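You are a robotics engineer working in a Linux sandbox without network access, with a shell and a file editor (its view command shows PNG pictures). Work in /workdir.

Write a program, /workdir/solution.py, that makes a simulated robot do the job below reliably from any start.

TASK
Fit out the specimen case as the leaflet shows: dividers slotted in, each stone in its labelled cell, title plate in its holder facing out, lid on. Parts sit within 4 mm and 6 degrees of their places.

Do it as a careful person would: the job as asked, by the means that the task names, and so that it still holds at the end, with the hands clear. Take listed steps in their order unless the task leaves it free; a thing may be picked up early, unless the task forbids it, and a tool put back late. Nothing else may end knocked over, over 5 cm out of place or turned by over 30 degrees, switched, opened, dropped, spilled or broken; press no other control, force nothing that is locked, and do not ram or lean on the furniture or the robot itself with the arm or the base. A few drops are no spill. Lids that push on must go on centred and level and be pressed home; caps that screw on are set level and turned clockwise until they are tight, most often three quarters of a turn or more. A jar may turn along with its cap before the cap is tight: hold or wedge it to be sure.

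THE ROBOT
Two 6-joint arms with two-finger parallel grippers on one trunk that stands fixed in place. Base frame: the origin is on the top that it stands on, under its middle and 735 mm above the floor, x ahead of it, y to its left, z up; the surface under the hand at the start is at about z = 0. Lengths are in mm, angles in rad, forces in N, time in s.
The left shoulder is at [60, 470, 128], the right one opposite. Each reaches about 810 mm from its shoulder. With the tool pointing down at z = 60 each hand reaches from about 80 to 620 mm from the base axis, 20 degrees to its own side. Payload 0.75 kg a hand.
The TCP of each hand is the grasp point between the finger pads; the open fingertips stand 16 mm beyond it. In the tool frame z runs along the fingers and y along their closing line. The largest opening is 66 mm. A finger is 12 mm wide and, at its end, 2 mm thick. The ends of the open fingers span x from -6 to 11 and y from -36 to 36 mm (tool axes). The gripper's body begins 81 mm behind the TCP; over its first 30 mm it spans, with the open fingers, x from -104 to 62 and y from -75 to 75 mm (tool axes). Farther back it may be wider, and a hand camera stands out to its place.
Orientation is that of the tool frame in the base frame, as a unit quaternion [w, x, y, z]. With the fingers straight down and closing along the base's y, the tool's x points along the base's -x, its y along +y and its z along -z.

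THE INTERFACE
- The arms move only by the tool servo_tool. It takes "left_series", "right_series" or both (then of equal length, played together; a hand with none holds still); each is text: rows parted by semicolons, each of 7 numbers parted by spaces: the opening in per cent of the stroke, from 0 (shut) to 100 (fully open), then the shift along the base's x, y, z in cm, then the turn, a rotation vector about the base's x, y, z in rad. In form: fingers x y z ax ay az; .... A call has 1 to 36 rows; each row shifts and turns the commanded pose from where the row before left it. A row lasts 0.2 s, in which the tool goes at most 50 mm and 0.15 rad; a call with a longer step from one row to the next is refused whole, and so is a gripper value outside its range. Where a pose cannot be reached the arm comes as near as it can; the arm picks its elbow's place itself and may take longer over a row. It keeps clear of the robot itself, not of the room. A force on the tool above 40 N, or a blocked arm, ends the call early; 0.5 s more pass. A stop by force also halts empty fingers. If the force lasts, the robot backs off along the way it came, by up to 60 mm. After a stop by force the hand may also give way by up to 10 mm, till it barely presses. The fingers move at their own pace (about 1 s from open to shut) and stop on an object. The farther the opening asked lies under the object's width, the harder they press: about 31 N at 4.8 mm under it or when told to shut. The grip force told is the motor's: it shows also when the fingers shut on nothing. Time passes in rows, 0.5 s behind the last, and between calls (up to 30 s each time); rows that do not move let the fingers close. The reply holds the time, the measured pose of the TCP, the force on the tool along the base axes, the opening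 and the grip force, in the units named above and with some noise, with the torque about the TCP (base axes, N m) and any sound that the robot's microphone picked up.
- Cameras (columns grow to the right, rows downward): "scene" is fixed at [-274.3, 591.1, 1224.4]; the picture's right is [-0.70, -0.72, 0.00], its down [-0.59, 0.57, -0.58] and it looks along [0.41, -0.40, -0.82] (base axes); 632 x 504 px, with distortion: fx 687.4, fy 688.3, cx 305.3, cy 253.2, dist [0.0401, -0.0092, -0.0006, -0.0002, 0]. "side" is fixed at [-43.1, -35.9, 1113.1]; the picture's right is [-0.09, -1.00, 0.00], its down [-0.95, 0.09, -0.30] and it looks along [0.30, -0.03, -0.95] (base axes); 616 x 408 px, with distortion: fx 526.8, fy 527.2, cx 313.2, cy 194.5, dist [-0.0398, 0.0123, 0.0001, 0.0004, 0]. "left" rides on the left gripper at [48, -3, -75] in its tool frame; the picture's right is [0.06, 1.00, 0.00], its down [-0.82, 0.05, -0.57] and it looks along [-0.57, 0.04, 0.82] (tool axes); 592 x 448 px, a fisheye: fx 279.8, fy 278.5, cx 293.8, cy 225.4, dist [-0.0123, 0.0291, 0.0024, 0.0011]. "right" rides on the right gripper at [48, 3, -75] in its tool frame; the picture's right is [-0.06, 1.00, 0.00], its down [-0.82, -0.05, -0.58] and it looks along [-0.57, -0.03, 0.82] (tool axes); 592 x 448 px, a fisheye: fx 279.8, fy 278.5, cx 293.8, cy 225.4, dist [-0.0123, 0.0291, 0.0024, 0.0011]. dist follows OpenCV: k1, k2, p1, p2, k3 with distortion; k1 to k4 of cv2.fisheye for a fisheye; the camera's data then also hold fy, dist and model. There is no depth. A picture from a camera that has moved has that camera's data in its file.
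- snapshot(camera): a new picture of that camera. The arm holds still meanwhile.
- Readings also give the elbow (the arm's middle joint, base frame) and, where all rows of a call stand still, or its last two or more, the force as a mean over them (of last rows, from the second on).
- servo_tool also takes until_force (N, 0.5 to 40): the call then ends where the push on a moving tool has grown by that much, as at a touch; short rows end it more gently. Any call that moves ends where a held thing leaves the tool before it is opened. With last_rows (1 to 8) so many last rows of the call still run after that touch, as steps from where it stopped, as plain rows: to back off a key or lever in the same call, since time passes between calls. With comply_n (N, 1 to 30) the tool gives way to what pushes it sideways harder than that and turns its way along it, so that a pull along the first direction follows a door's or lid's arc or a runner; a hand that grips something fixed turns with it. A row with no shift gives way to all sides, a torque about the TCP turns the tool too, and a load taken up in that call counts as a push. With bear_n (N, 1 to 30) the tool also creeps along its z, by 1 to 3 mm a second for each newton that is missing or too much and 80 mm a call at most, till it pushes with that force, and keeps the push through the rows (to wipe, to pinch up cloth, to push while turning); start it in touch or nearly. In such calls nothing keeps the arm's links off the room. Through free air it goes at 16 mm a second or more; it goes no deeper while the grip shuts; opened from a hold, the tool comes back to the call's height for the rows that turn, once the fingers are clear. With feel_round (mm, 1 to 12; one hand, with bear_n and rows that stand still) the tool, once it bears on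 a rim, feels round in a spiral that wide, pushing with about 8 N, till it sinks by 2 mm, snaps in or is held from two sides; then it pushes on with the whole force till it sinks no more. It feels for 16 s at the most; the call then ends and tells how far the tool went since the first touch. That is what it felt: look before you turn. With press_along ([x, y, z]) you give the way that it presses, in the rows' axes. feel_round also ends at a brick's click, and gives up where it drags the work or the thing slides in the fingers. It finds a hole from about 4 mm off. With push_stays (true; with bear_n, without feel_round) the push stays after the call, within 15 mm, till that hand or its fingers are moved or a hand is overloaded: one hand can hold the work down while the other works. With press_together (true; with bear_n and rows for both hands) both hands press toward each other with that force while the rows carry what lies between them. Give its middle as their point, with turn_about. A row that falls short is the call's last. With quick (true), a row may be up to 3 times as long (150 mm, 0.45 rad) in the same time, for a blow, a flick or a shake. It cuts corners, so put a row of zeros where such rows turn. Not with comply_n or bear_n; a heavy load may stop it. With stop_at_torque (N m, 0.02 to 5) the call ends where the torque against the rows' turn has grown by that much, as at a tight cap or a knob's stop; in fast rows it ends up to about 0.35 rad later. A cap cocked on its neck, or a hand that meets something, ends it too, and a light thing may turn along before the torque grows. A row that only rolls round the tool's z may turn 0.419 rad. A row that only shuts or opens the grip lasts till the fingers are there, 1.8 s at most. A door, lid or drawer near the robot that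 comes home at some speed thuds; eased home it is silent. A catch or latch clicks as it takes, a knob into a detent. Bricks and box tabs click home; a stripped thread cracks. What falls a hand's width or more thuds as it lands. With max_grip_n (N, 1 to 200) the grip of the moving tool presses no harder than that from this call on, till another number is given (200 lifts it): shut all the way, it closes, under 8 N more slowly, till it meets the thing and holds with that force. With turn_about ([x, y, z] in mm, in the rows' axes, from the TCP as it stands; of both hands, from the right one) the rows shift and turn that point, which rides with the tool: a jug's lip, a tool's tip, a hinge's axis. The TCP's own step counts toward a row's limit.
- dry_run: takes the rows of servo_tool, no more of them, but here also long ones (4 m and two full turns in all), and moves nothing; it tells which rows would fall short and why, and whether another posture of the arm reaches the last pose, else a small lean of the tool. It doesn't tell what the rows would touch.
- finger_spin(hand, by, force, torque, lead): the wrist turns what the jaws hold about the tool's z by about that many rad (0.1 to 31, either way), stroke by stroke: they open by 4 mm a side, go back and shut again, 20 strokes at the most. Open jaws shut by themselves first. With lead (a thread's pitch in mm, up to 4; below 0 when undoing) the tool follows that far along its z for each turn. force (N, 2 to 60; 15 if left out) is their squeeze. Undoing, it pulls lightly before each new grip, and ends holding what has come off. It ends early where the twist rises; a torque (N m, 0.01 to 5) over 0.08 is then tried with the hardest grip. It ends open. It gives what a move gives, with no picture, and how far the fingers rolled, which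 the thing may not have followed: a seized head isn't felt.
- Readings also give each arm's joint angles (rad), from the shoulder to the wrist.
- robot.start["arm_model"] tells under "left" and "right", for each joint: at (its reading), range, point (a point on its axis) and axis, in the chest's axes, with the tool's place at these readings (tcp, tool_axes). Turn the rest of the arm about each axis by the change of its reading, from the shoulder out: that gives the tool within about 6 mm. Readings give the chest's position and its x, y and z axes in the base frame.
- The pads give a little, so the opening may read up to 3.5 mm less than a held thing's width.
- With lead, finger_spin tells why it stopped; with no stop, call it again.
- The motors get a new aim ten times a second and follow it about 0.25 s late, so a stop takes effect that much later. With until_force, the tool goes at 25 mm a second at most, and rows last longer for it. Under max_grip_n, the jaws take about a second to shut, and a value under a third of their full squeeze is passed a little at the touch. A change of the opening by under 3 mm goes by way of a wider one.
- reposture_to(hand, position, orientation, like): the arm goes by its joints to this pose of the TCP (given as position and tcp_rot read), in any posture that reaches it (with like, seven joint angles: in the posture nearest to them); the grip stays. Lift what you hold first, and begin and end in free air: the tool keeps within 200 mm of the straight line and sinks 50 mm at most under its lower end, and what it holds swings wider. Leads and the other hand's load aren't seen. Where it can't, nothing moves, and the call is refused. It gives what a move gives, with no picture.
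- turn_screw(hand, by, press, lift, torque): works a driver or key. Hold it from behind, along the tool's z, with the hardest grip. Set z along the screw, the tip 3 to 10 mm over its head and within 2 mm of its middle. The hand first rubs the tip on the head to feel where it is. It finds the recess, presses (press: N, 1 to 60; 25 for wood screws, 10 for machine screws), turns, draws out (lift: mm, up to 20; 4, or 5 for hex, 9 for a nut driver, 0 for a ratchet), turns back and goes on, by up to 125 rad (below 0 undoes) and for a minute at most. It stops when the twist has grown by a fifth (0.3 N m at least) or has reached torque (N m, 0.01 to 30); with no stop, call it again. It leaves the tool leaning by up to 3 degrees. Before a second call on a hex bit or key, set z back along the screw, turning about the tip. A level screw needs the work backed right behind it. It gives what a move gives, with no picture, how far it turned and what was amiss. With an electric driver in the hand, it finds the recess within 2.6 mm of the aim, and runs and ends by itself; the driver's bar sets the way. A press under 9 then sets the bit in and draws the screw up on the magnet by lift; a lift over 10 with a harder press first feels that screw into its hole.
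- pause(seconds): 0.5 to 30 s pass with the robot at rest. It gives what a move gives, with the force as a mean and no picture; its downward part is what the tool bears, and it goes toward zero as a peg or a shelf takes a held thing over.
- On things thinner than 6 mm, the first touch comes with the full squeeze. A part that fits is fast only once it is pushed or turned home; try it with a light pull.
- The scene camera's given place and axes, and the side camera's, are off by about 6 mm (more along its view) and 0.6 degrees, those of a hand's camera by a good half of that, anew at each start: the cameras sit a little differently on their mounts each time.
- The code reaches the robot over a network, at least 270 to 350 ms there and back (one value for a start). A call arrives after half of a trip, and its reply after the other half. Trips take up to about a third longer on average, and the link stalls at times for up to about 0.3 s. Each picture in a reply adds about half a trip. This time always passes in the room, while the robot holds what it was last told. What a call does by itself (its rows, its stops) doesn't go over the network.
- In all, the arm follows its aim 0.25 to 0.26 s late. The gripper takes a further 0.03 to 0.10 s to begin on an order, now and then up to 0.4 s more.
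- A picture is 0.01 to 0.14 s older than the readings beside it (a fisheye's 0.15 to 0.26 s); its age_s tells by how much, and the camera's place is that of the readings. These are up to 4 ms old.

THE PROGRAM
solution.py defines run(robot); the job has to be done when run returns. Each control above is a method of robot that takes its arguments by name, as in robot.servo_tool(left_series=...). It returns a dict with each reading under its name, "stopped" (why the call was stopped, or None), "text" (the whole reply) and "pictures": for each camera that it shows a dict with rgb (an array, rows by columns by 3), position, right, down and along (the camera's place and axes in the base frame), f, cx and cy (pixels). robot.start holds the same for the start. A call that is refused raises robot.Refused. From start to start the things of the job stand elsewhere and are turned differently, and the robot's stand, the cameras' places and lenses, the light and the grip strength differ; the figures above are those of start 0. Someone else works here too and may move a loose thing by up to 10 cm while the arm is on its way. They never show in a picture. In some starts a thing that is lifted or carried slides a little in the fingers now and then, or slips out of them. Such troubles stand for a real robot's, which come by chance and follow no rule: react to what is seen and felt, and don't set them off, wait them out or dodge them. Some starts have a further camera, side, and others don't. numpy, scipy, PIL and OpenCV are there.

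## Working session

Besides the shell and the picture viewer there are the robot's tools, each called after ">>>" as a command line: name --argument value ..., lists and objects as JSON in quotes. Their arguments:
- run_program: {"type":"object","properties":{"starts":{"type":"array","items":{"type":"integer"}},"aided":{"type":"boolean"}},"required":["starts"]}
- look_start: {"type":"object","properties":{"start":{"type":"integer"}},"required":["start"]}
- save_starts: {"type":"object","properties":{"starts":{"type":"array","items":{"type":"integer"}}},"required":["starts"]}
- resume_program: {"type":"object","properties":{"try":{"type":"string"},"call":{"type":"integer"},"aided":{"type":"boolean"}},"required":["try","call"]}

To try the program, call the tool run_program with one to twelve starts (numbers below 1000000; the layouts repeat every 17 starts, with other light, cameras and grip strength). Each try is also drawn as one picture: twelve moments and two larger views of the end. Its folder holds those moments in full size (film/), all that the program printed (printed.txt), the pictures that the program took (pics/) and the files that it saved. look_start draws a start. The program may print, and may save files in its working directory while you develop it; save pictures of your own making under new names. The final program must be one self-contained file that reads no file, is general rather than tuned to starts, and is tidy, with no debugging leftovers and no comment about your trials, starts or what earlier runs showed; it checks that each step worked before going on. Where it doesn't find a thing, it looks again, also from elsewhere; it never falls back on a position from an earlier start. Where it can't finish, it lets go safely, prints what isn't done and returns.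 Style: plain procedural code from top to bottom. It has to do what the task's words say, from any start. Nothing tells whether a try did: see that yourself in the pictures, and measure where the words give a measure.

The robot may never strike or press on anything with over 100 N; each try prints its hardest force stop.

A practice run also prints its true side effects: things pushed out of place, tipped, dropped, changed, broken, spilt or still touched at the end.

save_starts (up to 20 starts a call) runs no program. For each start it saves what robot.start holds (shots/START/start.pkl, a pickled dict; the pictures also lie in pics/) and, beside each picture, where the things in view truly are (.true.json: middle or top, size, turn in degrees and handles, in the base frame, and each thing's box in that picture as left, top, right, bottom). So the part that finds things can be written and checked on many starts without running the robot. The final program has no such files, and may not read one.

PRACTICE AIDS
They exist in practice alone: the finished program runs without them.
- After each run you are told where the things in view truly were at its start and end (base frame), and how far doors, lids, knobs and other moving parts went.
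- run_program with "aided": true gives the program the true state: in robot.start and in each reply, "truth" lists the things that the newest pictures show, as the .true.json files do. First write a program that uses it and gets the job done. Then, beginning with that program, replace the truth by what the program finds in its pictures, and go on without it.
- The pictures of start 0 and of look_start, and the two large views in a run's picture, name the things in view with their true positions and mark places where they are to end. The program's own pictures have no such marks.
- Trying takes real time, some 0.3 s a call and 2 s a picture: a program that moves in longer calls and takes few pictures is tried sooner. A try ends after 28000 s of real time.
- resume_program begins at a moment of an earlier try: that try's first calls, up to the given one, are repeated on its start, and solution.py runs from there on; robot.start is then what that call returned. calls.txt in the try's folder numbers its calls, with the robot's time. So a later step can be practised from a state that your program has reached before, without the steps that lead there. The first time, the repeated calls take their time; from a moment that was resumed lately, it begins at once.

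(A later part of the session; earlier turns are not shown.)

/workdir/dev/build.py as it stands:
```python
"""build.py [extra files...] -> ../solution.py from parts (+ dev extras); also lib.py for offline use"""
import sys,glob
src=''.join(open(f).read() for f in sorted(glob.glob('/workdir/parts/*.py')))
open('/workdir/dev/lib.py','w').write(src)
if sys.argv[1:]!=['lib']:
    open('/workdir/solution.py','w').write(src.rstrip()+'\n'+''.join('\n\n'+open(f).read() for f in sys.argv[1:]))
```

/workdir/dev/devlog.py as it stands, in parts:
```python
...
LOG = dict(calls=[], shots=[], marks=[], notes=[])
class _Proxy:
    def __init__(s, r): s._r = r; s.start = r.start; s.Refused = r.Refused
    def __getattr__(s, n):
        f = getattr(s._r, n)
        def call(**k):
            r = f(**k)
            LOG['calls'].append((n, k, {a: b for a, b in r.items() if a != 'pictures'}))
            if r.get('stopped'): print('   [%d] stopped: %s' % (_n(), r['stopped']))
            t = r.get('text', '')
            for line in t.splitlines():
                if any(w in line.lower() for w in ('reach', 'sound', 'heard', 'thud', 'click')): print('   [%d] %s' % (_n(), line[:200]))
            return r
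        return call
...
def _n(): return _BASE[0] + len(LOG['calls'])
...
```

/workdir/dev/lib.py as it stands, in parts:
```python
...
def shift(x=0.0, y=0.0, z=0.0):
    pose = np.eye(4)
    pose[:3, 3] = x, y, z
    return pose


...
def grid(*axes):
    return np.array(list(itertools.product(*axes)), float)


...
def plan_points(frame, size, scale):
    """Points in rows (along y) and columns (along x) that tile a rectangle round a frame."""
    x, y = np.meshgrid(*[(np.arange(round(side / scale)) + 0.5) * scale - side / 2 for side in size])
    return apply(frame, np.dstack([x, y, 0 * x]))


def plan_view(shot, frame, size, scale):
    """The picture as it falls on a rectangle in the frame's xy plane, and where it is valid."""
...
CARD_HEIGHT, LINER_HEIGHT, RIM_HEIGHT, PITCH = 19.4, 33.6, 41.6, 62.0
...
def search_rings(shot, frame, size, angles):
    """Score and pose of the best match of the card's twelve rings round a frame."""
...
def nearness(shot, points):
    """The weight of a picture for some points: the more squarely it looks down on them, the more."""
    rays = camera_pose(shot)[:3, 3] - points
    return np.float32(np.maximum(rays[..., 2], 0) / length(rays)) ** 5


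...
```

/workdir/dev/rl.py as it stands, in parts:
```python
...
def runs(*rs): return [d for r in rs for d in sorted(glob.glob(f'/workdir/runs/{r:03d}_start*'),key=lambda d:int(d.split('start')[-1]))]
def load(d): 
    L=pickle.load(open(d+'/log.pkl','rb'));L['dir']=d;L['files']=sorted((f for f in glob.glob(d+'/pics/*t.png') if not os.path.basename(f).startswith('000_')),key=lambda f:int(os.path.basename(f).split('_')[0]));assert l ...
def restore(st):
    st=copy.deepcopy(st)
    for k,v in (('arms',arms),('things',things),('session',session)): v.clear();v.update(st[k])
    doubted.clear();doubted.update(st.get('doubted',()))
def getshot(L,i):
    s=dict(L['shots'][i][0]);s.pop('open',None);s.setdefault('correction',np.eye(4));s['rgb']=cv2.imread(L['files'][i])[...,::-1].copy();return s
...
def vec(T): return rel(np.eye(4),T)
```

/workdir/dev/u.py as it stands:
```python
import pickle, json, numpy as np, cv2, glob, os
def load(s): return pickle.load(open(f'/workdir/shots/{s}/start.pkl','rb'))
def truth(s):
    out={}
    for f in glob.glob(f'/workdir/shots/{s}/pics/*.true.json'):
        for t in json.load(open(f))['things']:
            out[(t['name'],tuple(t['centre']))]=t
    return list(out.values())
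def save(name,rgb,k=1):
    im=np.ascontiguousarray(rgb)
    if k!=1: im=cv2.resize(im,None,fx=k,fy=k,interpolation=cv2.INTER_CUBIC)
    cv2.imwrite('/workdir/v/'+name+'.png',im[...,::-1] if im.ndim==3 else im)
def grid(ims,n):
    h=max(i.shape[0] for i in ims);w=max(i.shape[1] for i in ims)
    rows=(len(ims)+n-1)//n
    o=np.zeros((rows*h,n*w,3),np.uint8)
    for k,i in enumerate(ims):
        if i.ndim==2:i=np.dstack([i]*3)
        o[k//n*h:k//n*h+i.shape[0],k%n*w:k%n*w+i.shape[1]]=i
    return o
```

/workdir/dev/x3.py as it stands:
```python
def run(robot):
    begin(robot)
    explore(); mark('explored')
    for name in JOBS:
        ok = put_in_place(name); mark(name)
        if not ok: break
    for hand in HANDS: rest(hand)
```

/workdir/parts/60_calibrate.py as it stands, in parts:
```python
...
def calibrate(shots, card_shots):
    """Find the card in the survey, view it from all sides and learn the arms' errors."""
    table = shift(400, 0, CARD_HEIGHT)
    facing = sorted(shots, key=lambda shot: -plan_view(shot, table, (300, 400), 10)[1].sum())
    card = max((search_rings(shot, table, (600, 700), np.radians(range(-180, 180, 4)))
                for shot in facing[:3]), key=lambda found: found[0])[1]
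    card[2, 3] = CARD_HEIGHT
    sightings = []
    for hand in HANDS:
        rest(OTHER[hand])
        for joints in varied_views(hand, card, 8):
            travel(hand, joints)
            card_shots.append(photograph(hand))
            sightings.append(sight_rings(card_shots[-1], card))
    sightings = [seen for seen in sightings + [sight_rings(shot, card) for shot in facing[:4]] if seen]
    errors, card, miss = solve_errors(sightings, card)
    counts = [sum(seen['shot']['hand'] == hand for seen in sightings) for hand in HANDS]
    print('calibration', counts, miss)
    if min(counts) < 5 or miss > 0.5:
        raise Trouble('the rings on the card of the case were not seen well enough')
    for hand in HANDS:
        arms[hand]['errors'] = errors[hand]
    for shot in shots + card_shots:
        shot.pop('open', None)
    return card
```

>>> run_program --starts '[9,10,3]'

```text
start 9: the program ran to its end; ended at 114 s after 43 calls; force stops 0; side effects: none; picture: runs/010_start9/film.png
truly, at the start (base frame, mm): specimen case middle [397.0, 50.0, 35.0], turned -90.0 degrees; short divider middle [520.0, -250.0, 22.0], turned -90.0 degrees; short divider middle [480.0, -250.0, 22.0], turned -90.0 degrees; short divider middle [440.0, -250.0, 22.0], turned -90.0 degrees; long divider middle [250.0, 345.0, 22.0], turned -90.0 degrees; long divider middle [305.0, 345.0, 22.0], turned -90.0 degrees; amethyst cluster middle [206.0, -29.0, 18.0], turned -178.0 degrees; pyrite cube middle [341.0, -118.0, 22.0], turned -36.0 degrees; malachite pebble middle [211.0, -287.0, 17.0], turned -22.0 degrees; quartz crystal middle [285.0, -205.0, 19.0], turned -136.0 degrees; jasper pebble middle [394.0, -451.0, 12.0], turned 157.0 degrees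; fossil ammonite middle [171.0, -365.0, 8.0], turned 159.0 degrees; sodalite stone middle [161.0, 23.0, 13.0], turned -43.0 degrees; sulphur lump middle [172.0, 132.0, 13.0], turned 34.0 degrees; obsidian stone middle [94.0, -147.0, 11.0], turned -166.0 degrees; rose quartz middle [640.0, -267.0, 13.0], turned 137.0 degrees
truly, at the end (base frame, mm): specimen case middle [397.0, 50.0, 35.0], turned -90.0 degrees; short divider middle [520.0, -250.0, 22.0], turned -90.0 degrees; short divider middle [480.0, -250.0, 22.0], turned -90.0 degrees; short divider middle [440.0, -250.0, 22.0], turned -90.0 degrees; long divider middle [250.0, 345.0, 22.0], turned -90.0 degrees; long divider middle [305.0, 345.0, 22.0], turned -90.0 degrees; amethyst cluster middle [206.0, -29.0, 18.0], turned -178.0 degrees; pyrite cube middle [341.0, -118.0, 22.0], turned -36.0 degrees; malachite pebble middle [211.0, -287.0, 17.0], turned -22.0 degrees; quartz crystal middle [285.0, -205.0, 19.0], turned -136.0 degrees; jasper pebble middle [394.0, -451.0, 12.0], turned 157.0 degrees; fossil ammonite middle [171.0, -365.0, 8.0], turned 159.0 degrees; sodalite stone middle [161.0, 23.0, 13.0], turned -43.0 degrees; sulphur lump middle [172.0, 132.0, 13.0], turned 34.0 degrees; obsidian stone middle [94.0, -147.0, 11.0], turned -166.0 degrees; rose quartz middle [640.0, -267.0, 13.0], turned 137.0 degrees
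calibration [0, 0] 0.0
Traceback (most recent call last):
  File "solution.py", line 1774, in run
    try: _run(_Proxy(robot))
         ~~~~^^^^^^^^^^^^^^^
  File "solution.py", line 1737, in run
    explore(); mark('explored')
    ~~~~~~~^^
  File "solution.py", line 1278, in explore
    card = calibrate(shots, card_shots)
  File "solution.py", line 887, in calibrate
    raise Trouble('the rings on the card of the case were not seen well enough')
<run_path>.Trouble: the rings on the card of the case were not seen well enough

== [43] end  (cpu 3)

start 10: the program ran to its end; ended at 166 s after 62 calls; force stops 0; side effects: none; picture: runs/010_start10/film.png
truly, at the start (base frame, mm): specimen case middle [397.0, 50.0, 35.0], turned -90.0 degrees; short divider middle [520.0, -250.0, 22.0], turned -90.0 degrees; short divider middle [480.0, -250.0, 22.0], turned -90.0 degrees; short divider middle [440.0, -250.0, 22.0], turned -90.0 degrees; long divider middle [250.0, 345.0, 22.0], turned -90.0 degrees; long divider middle [305.0, 345.0, 22.0], turned -90.0 degrees; amethyst cluster middle [119.0, -278.0, 14.0], turned -149.0 degrees; pyrite cube middle [184.0, -339.0, 13.0], turned 156.0 degrees; malachite pebble middle [189.0, 63.0, 11.0], turned -145.0 degrees; quartz crystal middle [144.0, -100.0, 10.0], turned 161.0 degrees; jasper pebble middle [258.0, -450.0, 12.0], turned 49.0 degrees; fossil ammonite middle [151.0, -38.0, 8.0], turned 72.0 degrees; sodalite stone middle [378.0, -210.0, 22.0], turned -168.0 degrees; sulphur lump middle [367.0, -141.0, 22.0], turned -101.0 degrees; obsidian stone middle [249.0, -231.0, 20.0], turned 173.0 degrees; rose quartz middle [353.0, -468.0, 13.0], turned -109.0 degrees
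truly, at the end (base frame, mm): specimen case middle [397.0, 50.0, 35.0], turned -90.0 degrees; short divider middle [520.0, -250.0, 22.0], turned -90.0 degrees; short divider middle [480.0, -250.0, 22.0], turned -90.0 degrees; short divider middle [440.0, -250.0, 22.0], turned -90.0 degrees; long divider middle [250.0, 345.0, 22.0], turned -90.0 degrees; long divider middle [305.0, 345.0, 22.0], turned -90.0 degrees; amethyst cluster middle [119.0, -278.0, 14.0], turned -149.0 degrees; pyrite cube middle [184.0, -339.0, 13.0], turned 156.0 degrees; malachite pebble middle [189.0, 63.0, 11.0], turned -145.0 degrees; quartz crystal middle [144.0, -100.0, 10.0], turned 161.0 degrees; jasper pebble middle [258.0, -450.0, 12.0], turned 49.0 degrees; fossil ammonite middle [151.0, -38.0, 8.0], turned 72.0 degrees; sodalite stone middle [378.0, -210.0, 22.0], turned -168.0 degrees; sulphur lump middle [367.0, -141.0, 22.0], turned -101.0 degrees; obsidian stone middle [249.0, -231.0, 20.0], turned 173.0 degrees; rose quartz middle [353.0, -468.0, 13.0], turned -109.0 degrees
calibration [0, 0] 0.0
Traceback (most recent call last):
  File "solution.py", line 1774, in run
    try: _run(_Proxy(robot))
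         ~~~~^^^^^^^^^^^^^^^
  File "solution.py", line 1737, in run
    explore(); mark('explored')
    ~~~~~~~^^
  File "solution.py", line 1278, in explore
    card = calibrate(shots, card_shots)
  File "solution.py", line 887, in calibrate
    raise Trouble('the rings on the card of the case were not seen well enough')
<run_path>.Trouble: the rings on the card of the case were not seen well enough

== [62] end  (cpu 5)

start 3: the program ran to its end; ended at 111 s after 43 calls; force stops 0; side effects: none; picture: runs/010_start3/film.png
truly, at the start (base frame, mm): specimen case middle [402.0, -115.0, 35.0], turned -4.0 degrees; short divider middle [520.0, -350.0, 22.0], turned -90.0 degrees; short divider middle [480.0, -350.0, 22.0], turned -90.0 degrees; short divider middle [440.0, -350.0, 22.0], turned -90.0 degrees; long divider middle [250.0, 245.0, 22.0], turned -90.0 degrees; long divider middle [305.0, 245.0, 22.0], turned -90.0 degrees; amethyst cluster middle [179.0, -185.0, 14.0], turned -31.0 degrees; pyrite cube middle [207.0, -448.0, 17.0], turned -119.0 degrees; malachite pebble middle [150.0, -114.0, 11.0], turned -108.0 degrees; quartz crystal middle [164.0, 49.0, 10.0], turned -40.0 degrees; jasper pebble middle [389.0, -412.0, 21.0], turned -149.0 degrees; fossil ammonite middle [214.0, -380.0, 15.0], turned -111.0 degrees; sodalite stone middle [159.0, -334.0, 13.0], turned -92.0 degrees; sulphur lump middle [579.0, -376.0, 13.0], turned -62.0 degrees; obsidian stone middle [366.0, -539.0, 11.0], turned 165.0 degrees; rose quartz middle [392.0, -266.0, 22.0], turned 72.0 degrees
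truly, at the end (base frame, mm): specimen case middle [402.0, -115.0, 35.0], turned -4.0 degrees; short divider middle [520.0, -350.0, 22.0], turned -90.0 degrees; short divider middle [480.0, -350.0, 22.0], turned -90.0 degrees; short divider middle [440.0, -350.0, 22.0], turned -90.0 degrees; long divider middle [250.0, 245.0, 22.0], turned -90.0 degrees; long divider middle [305.0, 245.0, 22.0], turned -90.0 degrees; amethyst cluster middle [179.0, -185.0, 14.0], turned -31.0 degrees; pyrite cube middle [207.0, -448.0, 17.0], turned -119.0 degrees; malachite pebble middle [150.0, -114.0, 11.0], turned -108.0 degrees; quartz crystal middle [164.0, 49.0, 10.0], turned -40.0 degrees; jasper pebble middle [389.0, -412.0, 21.0], turned -149.0 degrees; fossil ammonite middle [214.0, -380.0, 15.0], turned -111.0 degrees; sodalite stone middle [159.0, -334.0, 13.0], turned -92.0 degrees; sulphur lump middle [579.0, -376.0, 13.0], turned -62.0 degrees; obsidian stone middle [366.0, -539.0, 11.0], turned 165.0 degrees; rose quartz middle [392.0, -266.0, 22.0], turned 72.0 degrees
calibration [0, 0] 0.0
Traceback (most recent call last):
  File "solution.py", line 1774, in run
    try: _run(_Proxy(robot))
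         ~~~~^^^^^^^^^^^^^^^
  File "solution.py", line 1737, in run
    explore(); mark('explored')
    ~~~~~~~^^
  File "solution.py", line 1278, in explore
    card = calibrate(shots, card_shots)
  File "solution.py", line 887, in calibrate
    raise Trouble('the rings on the card of the case were not seen well enough')
<run_path>.Trouble: the rings on the card of the case were not seen well enough

== [43] end  (cpu 3)
```

```bash
cd /workdir/dev; cat > d1.py <<'E'
from rl import *
for d in runs(10):
    L=load(d);print(d,len(L['shots']))
    restore(L['shots'][-1][1])
    shots=[getshot(L,i) for i in range(len(L['shots']))]
    table = shift(400, 0, CARD_HEIGHT)
    facing = sorted(range(20), key=lambda i: -plan_view(shots[i], table, (300, 400), 10)[1].sum())
    print(facing)
    for i in facing[:4]:
        s,p=search_rings(shots[i], table, (600, 700), np.radians(range(-180, 180, 4)));print(i,s,vec(p), plan_view(shots[i], table, (300, 400), 10)[1].sum())
L=load(runs(10)[1]);restore(L['shots'][-1][1])
u.save('a',u.grid([cv2.resize(getshot(L,i)['rgb'],None,fx=.5,fy=.5) for i in range(20)],5))
E
python d1.py
```

```text
/workdir/runs/010_start3 20
[8, 18, 17, 7, 16, 6, 2, 12, 10, 0, 5, 15, 19, 9, 13, 3, 14, 4, 1, 11]
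8 0.7767011523246765 [462.03 158.59 -21.51   0.     0.    92.01] 1200
18 0.8158113956451416 [601.04 -31.35 -21.57   0.     0.   128.01] 1200
17 0.6229755878448486 [ 442.09   68.15    6.9    -0.     -0.   -124.01] 1164
7 0.7444180250167847 [ 619.65 -238.85   -6.75    0.      0.    -12.  ] 1162
/workdir/runs/010_start9 20
[8, 18, 17, 7, 6, 16, 2, 12, 10, 0, 15, 5, 19, 9, 3, 13, 4, 14, 1, 11]
8 0.9309691190719604 [ 611.      7.     19.4    -0.     -0.   -180.01] 1200
18 0.7205470204353333 [634.06  27.97  -6.74   0.     0.   -68.01] 1200
17 0.669801652431488 [ 317.94 -101.83   51.57    0.      0.    136.01] 1159
7 0.9096237421035767 [305.27 -44.69  41.78  -0.    -0.   -92.01] 1151
/workdir/runs/010_start10 28
[8, 18, 17, 7, 16, 6, 2, 12, 0, 10, 5, 15, 19, 9, 13, 3, 4, 14, 1, 11]
8 0.8841578960418701 [407.47 282.16  31.03   0.     0.   140.01] 1200
18 0.7277534008026123 [705.09 161.63 -21.21   0.     0.   -36.  ] 1200
17 0.5806877613067627 [ 373.43 -132.27   51.78   -0.     -0.   -180.01] 1160
7 0.7303735017776489 [ 421.42    6.94    7.04   -0.     -0.   -176.01] 1151
```

View /workdir/v/a.png

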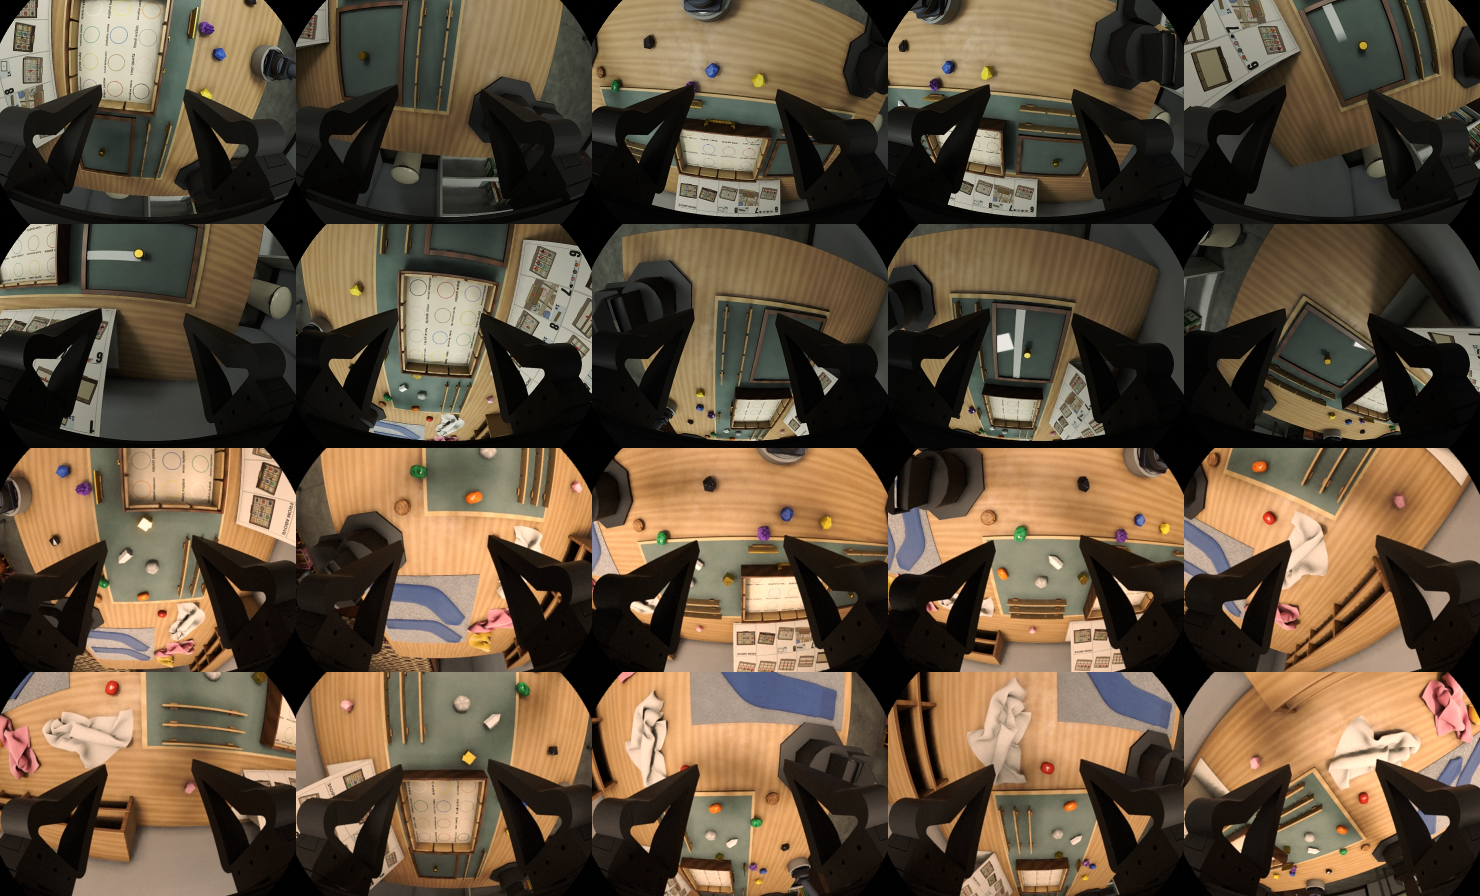

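```bash
cd /workdir/dev; ls ../shots; ls ../shots/9/pics; cat > d2.py <<'E'
import u,cv2,numpy as np
ims=[]
for s in range(17):
    st=u.load(s);ims.append(cv2.resize(np.array(st['pictures']['scene']['rgb'])[60:460,60:600],None,fx=.72,fy=.72,interpolation=cv2.INTER_AREA));cv2.putText(ims[-1],str(s),(5,25),0,.8,(255,0,255),2)
u.save('a',u.grid(ims,4))
E
python d2.py
```

```text
0
1
10
11
12
13
14
15
16
2
3
4
5
6
7
8
9
000_left.json
000_left.png
000_left.true.json
000_right.json
000_right.png
000_right.true.json
000_scene.json
000_scene.png
000_scene.true.json
000_side.json
000_side.png
000_side.true.json
```

View /workdir/v/a.png

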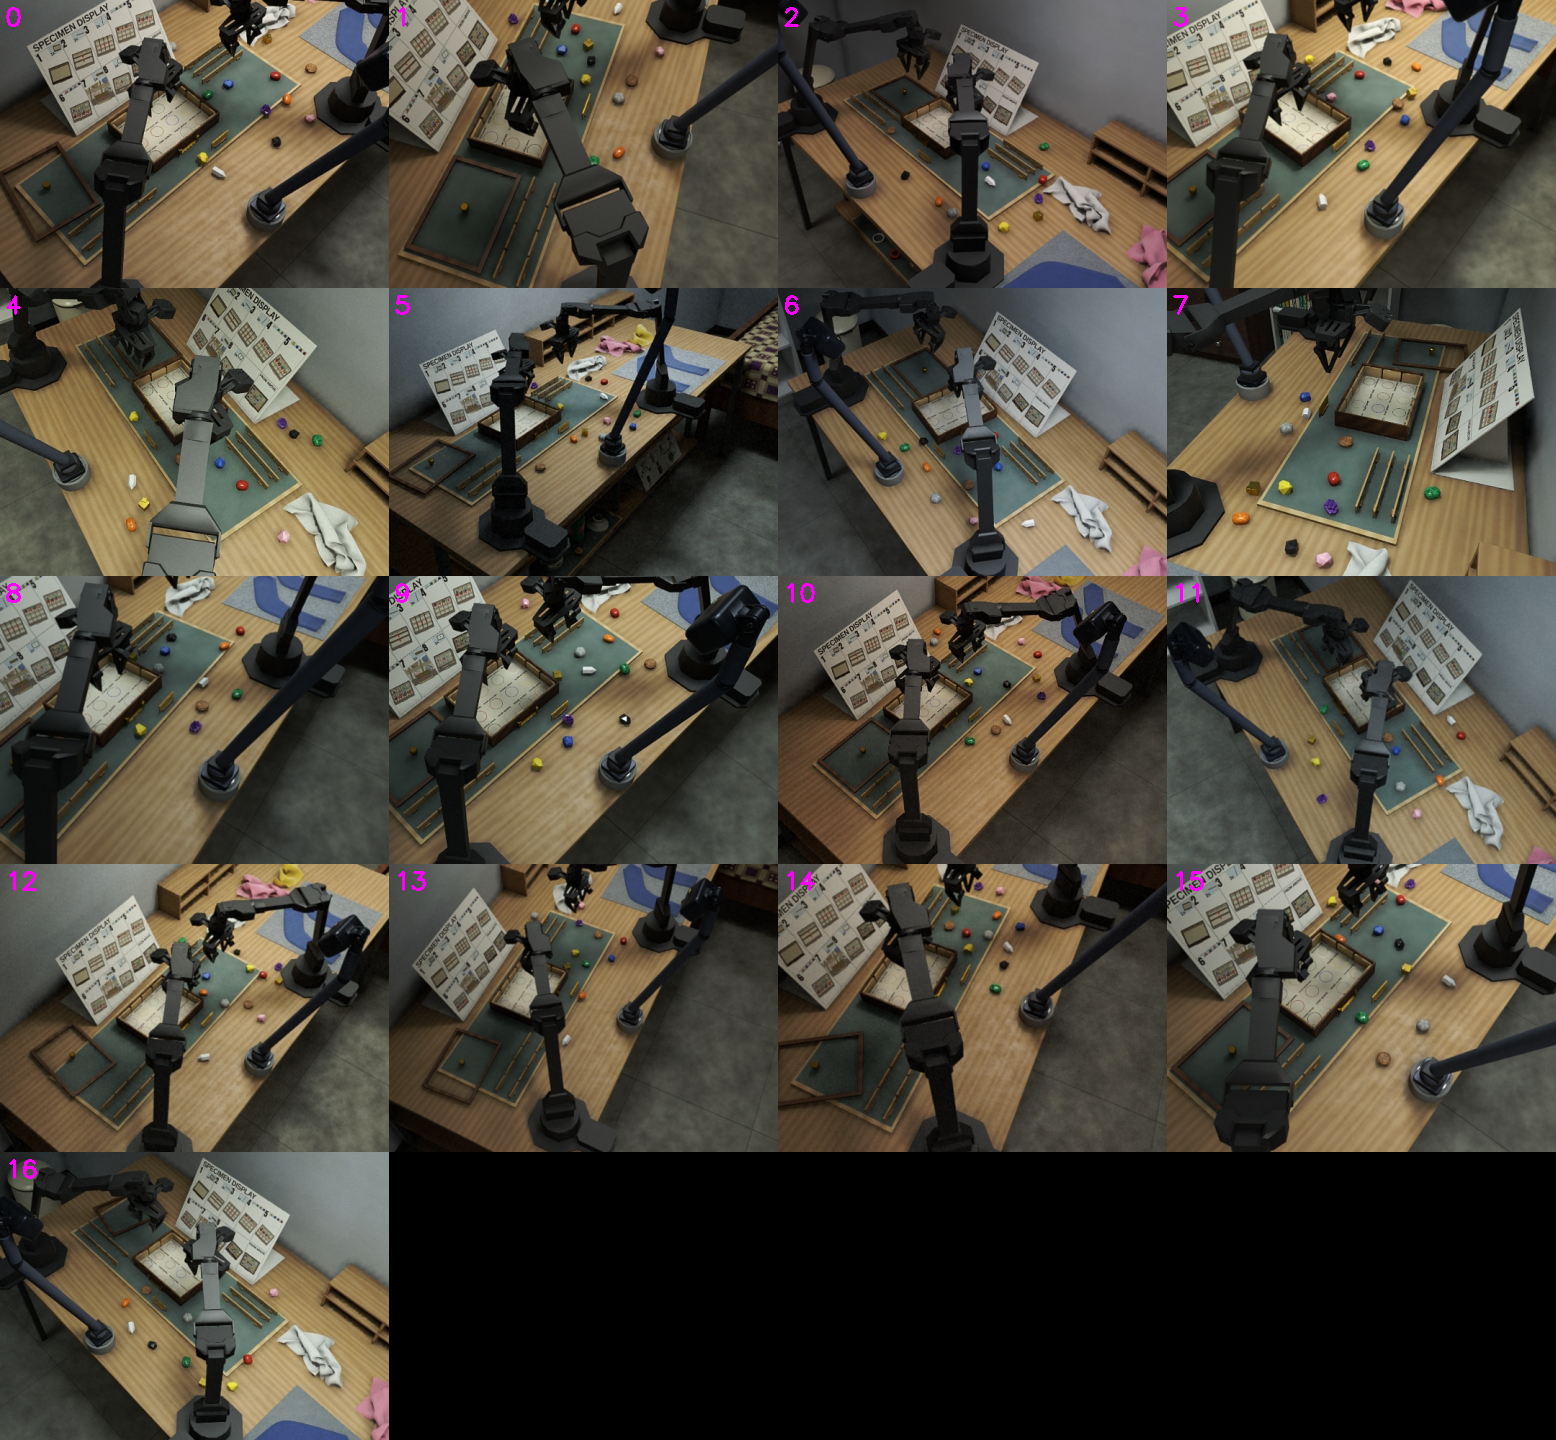

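```bash
cd /workdir/dev; python - <<'E'
import re
p='../parts/60_calibrate.py';s=open(p).read()
s=s.replace("""    facing = sorted(shots, key=lambda shot: -plan_view(shot, table, (300, 400), 10)[1].sum())
""","""    points = plan_points(table, (300, 400), 10)
    facing = sorted(shots, key=lambda shot: -nearness(shot, points)[
        plan_view(shot, table, (300, 400), 10)[1]].sum())
""").replace("for shot in facing[:3])","for shot in facing[:4])")
open(p,'w').write(s)
E
python build.py x3.py devlog.py; cat > d1.py <<'E'
from rl import *
for d in runs(9,10):
    L=load(d);print(d,len(L['shots']))
    restore(L['shots'][-1][1])
    shots=[getshot(L,i) for i in range(len(L['shots']))]
    table = shift(400, 0, CARD_HEIGHT)
    points = plan_points(table, (300, 400), 10)
    facing = sorted(range(20), key=lambda i: -nearness(shots[i],points)[plan_view(shots[i], table, (300, 400), 10)[1]].sum())
    for i in facing[:4]:
        s,p=search_rings(shots[i], table, (600, 700), np.radians(range(-180, 180, 4)));print(i,s,vec(p))
E
python d1.py
```

```text
/workdir/runs/009_start3 20
10 1.8342218399047852 [ 401.56 -118.18    6.85    0.      0.     92.01]
0 0.8282505869865417 [634.38  61.65 -21.18   0.     0.   164.01]
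16 1.9069480895996094 [ 389.43 -117.74    6.84    0.      0.     88.01]
6 1.4360097646713257 [ 416.44 -113.49    6.89    0.      0.     88.01]
/workdir/runs/009_start9 20
0 2.775484085083008 [403.46  57.65   6.92   0.     0.    -4.  ]
10 1.2391538619995117 [389.   53.   19.4   0.    0.    0. ]
6 2.705216646194458 [385.17  51.11   6.86   0.     0.    -4.  ]
16 1.826635718345642 [394.41  58.62  31.     0.     0.    -4.  ]
/workdir/runs/009_start10 20
0 2.349891185760498 [401.   59.   19.4   0.    0.    4. ]
10 1.1155351400375366 [376.47  59.01   6.93   0.     0.     4.  ]
6 2.4846346378326416 [405.   51.   19.4   0.    0.    4. ]
16 1.4716590642929077 [373.   63.   19.4   0.    0.    0. ]
/workdir/runs/010_start3 20
10 1.7802904844284058 [ 403.69 -118.16    6.79    0.      0.     92.01]
0 0.8282505869865417 [634.38  61.65 -21.18   0.     0.   164.01]
16 1.9241697788238525 [ 389.48 -117.8     6.79    0.      0.     88.01]
6 1.4641010761260986 [ 414.42 -111.32    6.84    0.      0.     88.01]
/workdir/runs/010_start9 20
0 2.775484085083008 [403.46  57.65   6.92   0.     0.    -4.  ]
10 1.2234333753585815 [393.   53.   19.4   0.    0.   -4. ]
6 2.6981704235076904 [385.19  51.05   6.74   0.     0.    -4.  ]
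16 1.8127013444900513 [394.49  58.62  30.99   0.     0.    -4.  ]
/workdir/runs/010_start10 28
0 2.3736162185668945 [401.   61.   19.4   0.    0.    4. ]
10 1.1105259656906128 [374.35  56.93   6.95   0.     0.     4.  ]
6 2.481452465057373 [405.   51.   19.4   0.    0.    4. ]
16 1.510337233543396 [375.12  52.91  31.04   0.     0.     0.  ]
```

```bash
cd /workdir/dev; python - <<'E'
p='devlog.py';s=open(p).read()
s=s.replace("class _Proxy:","""import builtins as _bi, io as _io
def print(*a, **k):
    o = _io.StringIO(); _bi.print(*a, file=o, **k); t = o.getvalue()
    with open('diag.txt', 'a') as f: f.write(('%4d' % _n()) + t if t.startswith(' ') else '%4d ' % _n() + t)
    if not t.startswith((' ', '==')): _bi.print('[%d] ' % _n() + t, end='')
class _Proxy:""")
open(p,'w').write(s)
E
python build.py x3.py devlog.py
```

```text
(no output)
```

>>> run_program --starts '[9,10,3]'

```text
start 9: the program ran to its end; ended at 1789 s after 741 calls; force stops 0; side effects: none; picture: runs/011_start9/film.png
truly, at the start (base frame, mm): specimen case middle [397.0, 50.0, 35.0], turned -90.0 degrees; short divider middle [520.0, -250.0, 22.0], turned -90.0 degrees; short divider middle [480.0, -250.0, 22.0], turned -90.0 degrees; short divider middle [440.0, -250.0, 22.0], turned -90.0 degrees; long divider middle [250.0, 345.0, 22.0], turned -90.0 degrees; long divider middle [305.0, 345.0, 22.0], turned -90.0 degrees; amethyst cluster middle [206.0, -29.0, 18.0], turned -178.0 degrees; pyrite cube middle [341.0, -118.0, 22.0], turned -36.0 degrees; malachite pebble middle [211.0, -287.0, 17.0], turned -22.0 degrees; quartz crystal middle [285.0, -205.0, 19.0], turned -136.0 degrees; jasper pebble middle [394.0, -451.0, 12.0], turned 157.0 degrees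; fossil ammonite middle [171.0, -365.0, 8.0], turned 159.0 degrees; sodalite stone middle [161.0, 23.0, 13.0], turned -43.0 degrees; sulphur lump middle [172.0, 132.0, 13.0], turned 34.0 degrees; obsidian stone middle [94.0, -147.0, 11.0], turned -166.0 degrees; rose quartz middle [640.0, -267.0, 13.0], turned 137.0 degrees
truly, at the end (base frame, mm): specimen case middle [397.0, 50.0, 35.0], turned -90.0 degrees; short divider middle [400.0, -12.0, 32.0], turned 0.0 degrees; short divider middle [400.0, 112.0, 32.0], turned -180.0 degrees; short divider middle [400.0, 50.0, 32.0], turned -180.0 degrees; long divider middle [431.0, 50.0, 32.0], turned -90.0 degrees; long divider middle [369.0, 50.0, 32.0], turned -90.0 degrees; amethyst cluster middle [466.0, 146.0, 33.0], turned -133.0 degrees; pyrite cube middle [460.0, 81.0, 32.0], turned 88.0 degrees; malachite pebble middle [462.0, 22.0, 30.0], turned 17.0 degrees; quartz crystal middle [461.0, -38.0, 29.0], turned 90.0 degrees; jasper pebble middle [417.0, -441.0, 12.0], turned 98.0 degrees; fossil ammonite middle [171.0, -365.0, 8.0], turned 159.0 degrees; sodalite stone middle [161.0, 23.0, 13.0], turned -43.0 degrees; sulphur lump middle [172.0, 132.0, 13.0], turned 34.0 degrees; obsidian stone middle [94.0, -147.0, 11.0], turned -166.0 degrees; rose quartz middle [640.0, -267.0, 13.0], turned 137.0 degrees
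[78] calibration [10, 10] 0.19162592075871565
[113] first long divider: the first long divider does not go into its slots
[151] second long divider: the second long divider does not go into its slots
[165] second long divider: the second long divider does not go into its slots
[209] first short divider: the first short divider does not go into its slots
[330] third short divider: the third short divider is nowhere to be seen
[406] third short divider: the third short divider is nowhere to be seen
[577] quartz crystal: the fingers did not close on the quartz crystal
[617] jasper: the jasper has slipped out of the fingers
[645] jasper: the jasper has slipped out of the fingers
[674] jasper: the jasper has slipped out of the fingers
[694] jasper: the jasper has slipped out of the fingers
[718] jasper: the jasper has slipped out of the fingers
[740] jasper: the jasper has slipped out of the fingers

start 10: the program ran to its end; ended at 1502 s after 632 calls; force stops 0; side effects: none; picture: runs/011_start10/film.png
truly, at the start (base frame, mm): specimen case middle [397.0, 50.0, 35.0], turned -90.0 degrees; short divider middle [520.0, -250.0, 22.0], turned -90.0 degrees; short divider middle [480.0, -250.0, 22.0], turned -90.0 degrees; short divider middle [440.0, -250.0, 22.0], turned -90.0 degrees; long divider middle [250.0, 345.0, 22.0], turned -90.0 degrees; long divider middle [305.0, 345.0, 22.0], turned -90.0 degrees; amethyst cluster middle [119.0, -278.0, 14.0], turned -149.0 degrees; pyrite cube middle [184.0, -339.0, 13.0], turned 156.0 degrees; malachite pebble middle [189.0, 63.0, 11.0], turned -145.0 degrees; quartz crystal middle [144.0, -100.0, 10.0], turned 161.0 degrees; jasper pebble middle [258.0, -450.0, 12.0], turned 49.0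 degrees; fossil ammonite middle [151.0, -38.0, 8.0], turned 72.0 degrees; sodalite stone middle [378.0, -210.0, 22.0], turned -168.0 degrees; sulphur lump middle [367.0, -141.0, 22.0], turned -101.0 degrees; obsidian stone middle [249.0, -231.0, 20.0], turned 173.0 degrees; rose quartz middle [353.0, -468.0, 13.0], turned -109.0 degrees
truly, at the end (base frame, mm): specimen case middle [397.0, 50.0, 35.0], turned -90.0 degrees; short divider middle [400.0, -12.0, 32.0], turned 0.0 degrees; short divider middle [400.0, 112.0, 32.0], turned 0.0 degrees; short divider middle [400.0, 50.0, 32.0], turned -180.0 degrees; long divider middle [431.0, 50.0, 32.0], turned 90.0 degrees; long divider middle [369.0, 50.0, 32.0], turned -90.0 degrees; amethyst cluster middle [458.0, 143.0, 33.0], turned 94.0 degrees; pyrite cube middle [459.0, 78.0, 32.0], turned 180.0 degrees; malachite pebble middle [461.0, 18.0, 30.0], turned 176.0 degrees; quartz crystal middle [462.0, -49.0, 29.0], turned -89.0 degrees; jasper pebble middle [397.0, 143.0, 31.0], turned 86.0 degrees; fossil ammonite middle [399.0, 81.0, 27.0], turned 161.0 degrees; sodalite stone middle [396.0, 19.0, 32.0], turned 72.0 degrees; sulphur lump middle [399.0, -40.0, 32.0], turned -104.0 degrees; obsidian stone middle [336.0, 143.0, 30.0], turned -176.0 degrees; rose quartz middle [335.0, 83.0, 32.0], turned 123.0 degrees
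[78] calibration [10, 10] 0.1387239319966648
[130] second long divider: the second long divider does not go into its slots
[144] second long divider: the second long divider does not go into its slots
[158] second long divider: the second long divider does not go into its slots
[204] first short divider: the first short divider does not go into its slots
[218] first short divider: the first short divider does not go into its slots
[232] first short divider: the first short divider does not go into its slots
[269] second short divider: the second short divider does not go into its slots
[306] third short divider: the third short divider does not go into its slots

start 3: the program ran to its end; ended at 648 s after 259 calls; force stops 0; side effects: none; picture: runs/011_start3/film.png
truly, at the start (base frame, mm): specimen case middle [402.0, -115.0, 35.0], turned -4.0 degrees; short divider middle [520.0, -350.0, 22.0], turned -90.0 degrees; short divider middle [480.0, -350.0, 22.0], turned -90.0 degrees; short divider middle [440.0, -350.0, 22.0], turned -90.0 degrees; long divider middle [250.0, 245.0, 22.0], turned -90.0 degrees; long divider middle [305.0, 245.0, 22.0], turned -90.0 degrees; amethyst cluster middle [179.0, -185.0, 14.0], turned -31.0 degrees; pyrite cube middle [207.0, -448.0, 17.0], turned -119.0 degrees; malachite pebble middle [150.0, -114.0, 11.0], turned -108.0 degrees; quartz crystal middle [164.0, 49.0, 10.0], turned -40.0 degrees; jasper pebble middle [389.0, -412.0, 21.0], turned -149.0 degrees; fossil ammonite middle [214.0, -380.0, 15.0], turned -111.0 degrees; sodalite stone middle [159.0, -334.0, 13.0], turned -92.0 degrees; sulphur lump middle [579.0, -376.0, 13.0], turned -62.0 degrees; obsidian stone middle [366.0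, -539.0, 11.0], turned 165.0 degrees; rose quartz middle [392.0, -266.0, 22.0], turned 72.0 degrees
truly, at the end (base frame, mm): specimen case middle [402.0, -115.0, 35.0], turned -4.0 degrees; short divider middle [464.0, -116.0, 32.0], turned -94.0 degrees; short divider middle [340.0, -108.0, 32.0], turned -94.0 degrees; short divider middle [402.0, -112.0, 32.0], turned -94.0 degrees; long divider middle [400.0, -143.0, 32.0], turned 176.0 degrees; long divider middle [404.0, -81.0, 32.0], turned -4.0 degrees; amethyst cluster middle [313.0, -46.0, 33.0], turned -4.0 degrees; pyrite cube middle [190.0, -462.0, 13.0], turned -114.0 degrees; malachite pebble middle [150.0, -114.0, 11.0], turned -108.0 degrees; quartz crystal middle [164.0, 49.0, 10.0], turned -40.0 degrees; jasper pebble middle [389.0, -412.0, 21.0], turned -149.0 degrees; fossil ammonite middle [213.0, -380.0, 15.0], turned -112.0 degrees; sodalite stone middle [159.0, -334.0, 13.0], turned -92.0 degrees; sulphur lump middle [579.0, -376.0, 13.0], turned -62.0 degrees; obsidian stone middle [366.0, -539.0, 11.0], turned 165.0 degrees; rose quartz middle [392.0, -266.0, 22.0], turned 72.0 degrees
[78] calibration [8, 10] 0.1124901745402348
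[107] first long divider: the first long divider does not go into its slots
[218] third short divider: the third short divider does not go into its slots
[258] pyrite: the pyrite has slipped out of the fingers
[258] Traceback (most recent call last):
  File "solution.py", line 1781, in run
    try: _run(_Proxy(robot))
         ~~~~^^^^^^^^^^^^^^^
  File "solution.py", line 1741, in run
    ok = put_in_place(name); mark(name)
  File "solution.py", line 1713, in put_in_place
    advance(name)
    ~~~~~~~^^^^^^
  File "solution.py", line 1702, in advance
    find_again(missing)
    ~~~~~~~~~~^^^^^^^^^
  File "solution.py", line 1243, in find_again
    shots = [look(hand, middle + (*aside, 0), middle + (*aside, 270) + (-40, 0, 0), things)
             ~~~~^^^^^^^^^^^^^^^^^^^^^^^^^^^^^^^^^^^^^^^^^^^^^^^^^^^^^^^^^^^^^^^^^^^^^^^^^^
  File "solution.py", line 561, in look
    travel(hand, joints[index])
    ~~~~~~^^^^^^^^^^^^^^^^^^^^^
  File "solution.py", line 404, in travel
    if follow(hand, paced(hand, path, 30 if arms[hand]['held'] else 40)):
       ~~~~~~^^^^^^^^^^^^^^^^^^^^^^^^^^^^^^^^^^^^^^^^^^^^^^^^^^^^^^^^^^^
  File "solution.py", line 206, in follow
    stopped = servo(hand, [gap(a, b) for a, b in zip(aims, aims[1:])], **options)
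  File "solution.py", line 191, in servo
    reply = session['robot'].servo_tool(**series, **options)
  File "solution.py", line 1760, in call
    r = f(**k)
           ~~~~~~~~~~~~^^
Refused: row 1 steps farther than a row can; nothing moved
```

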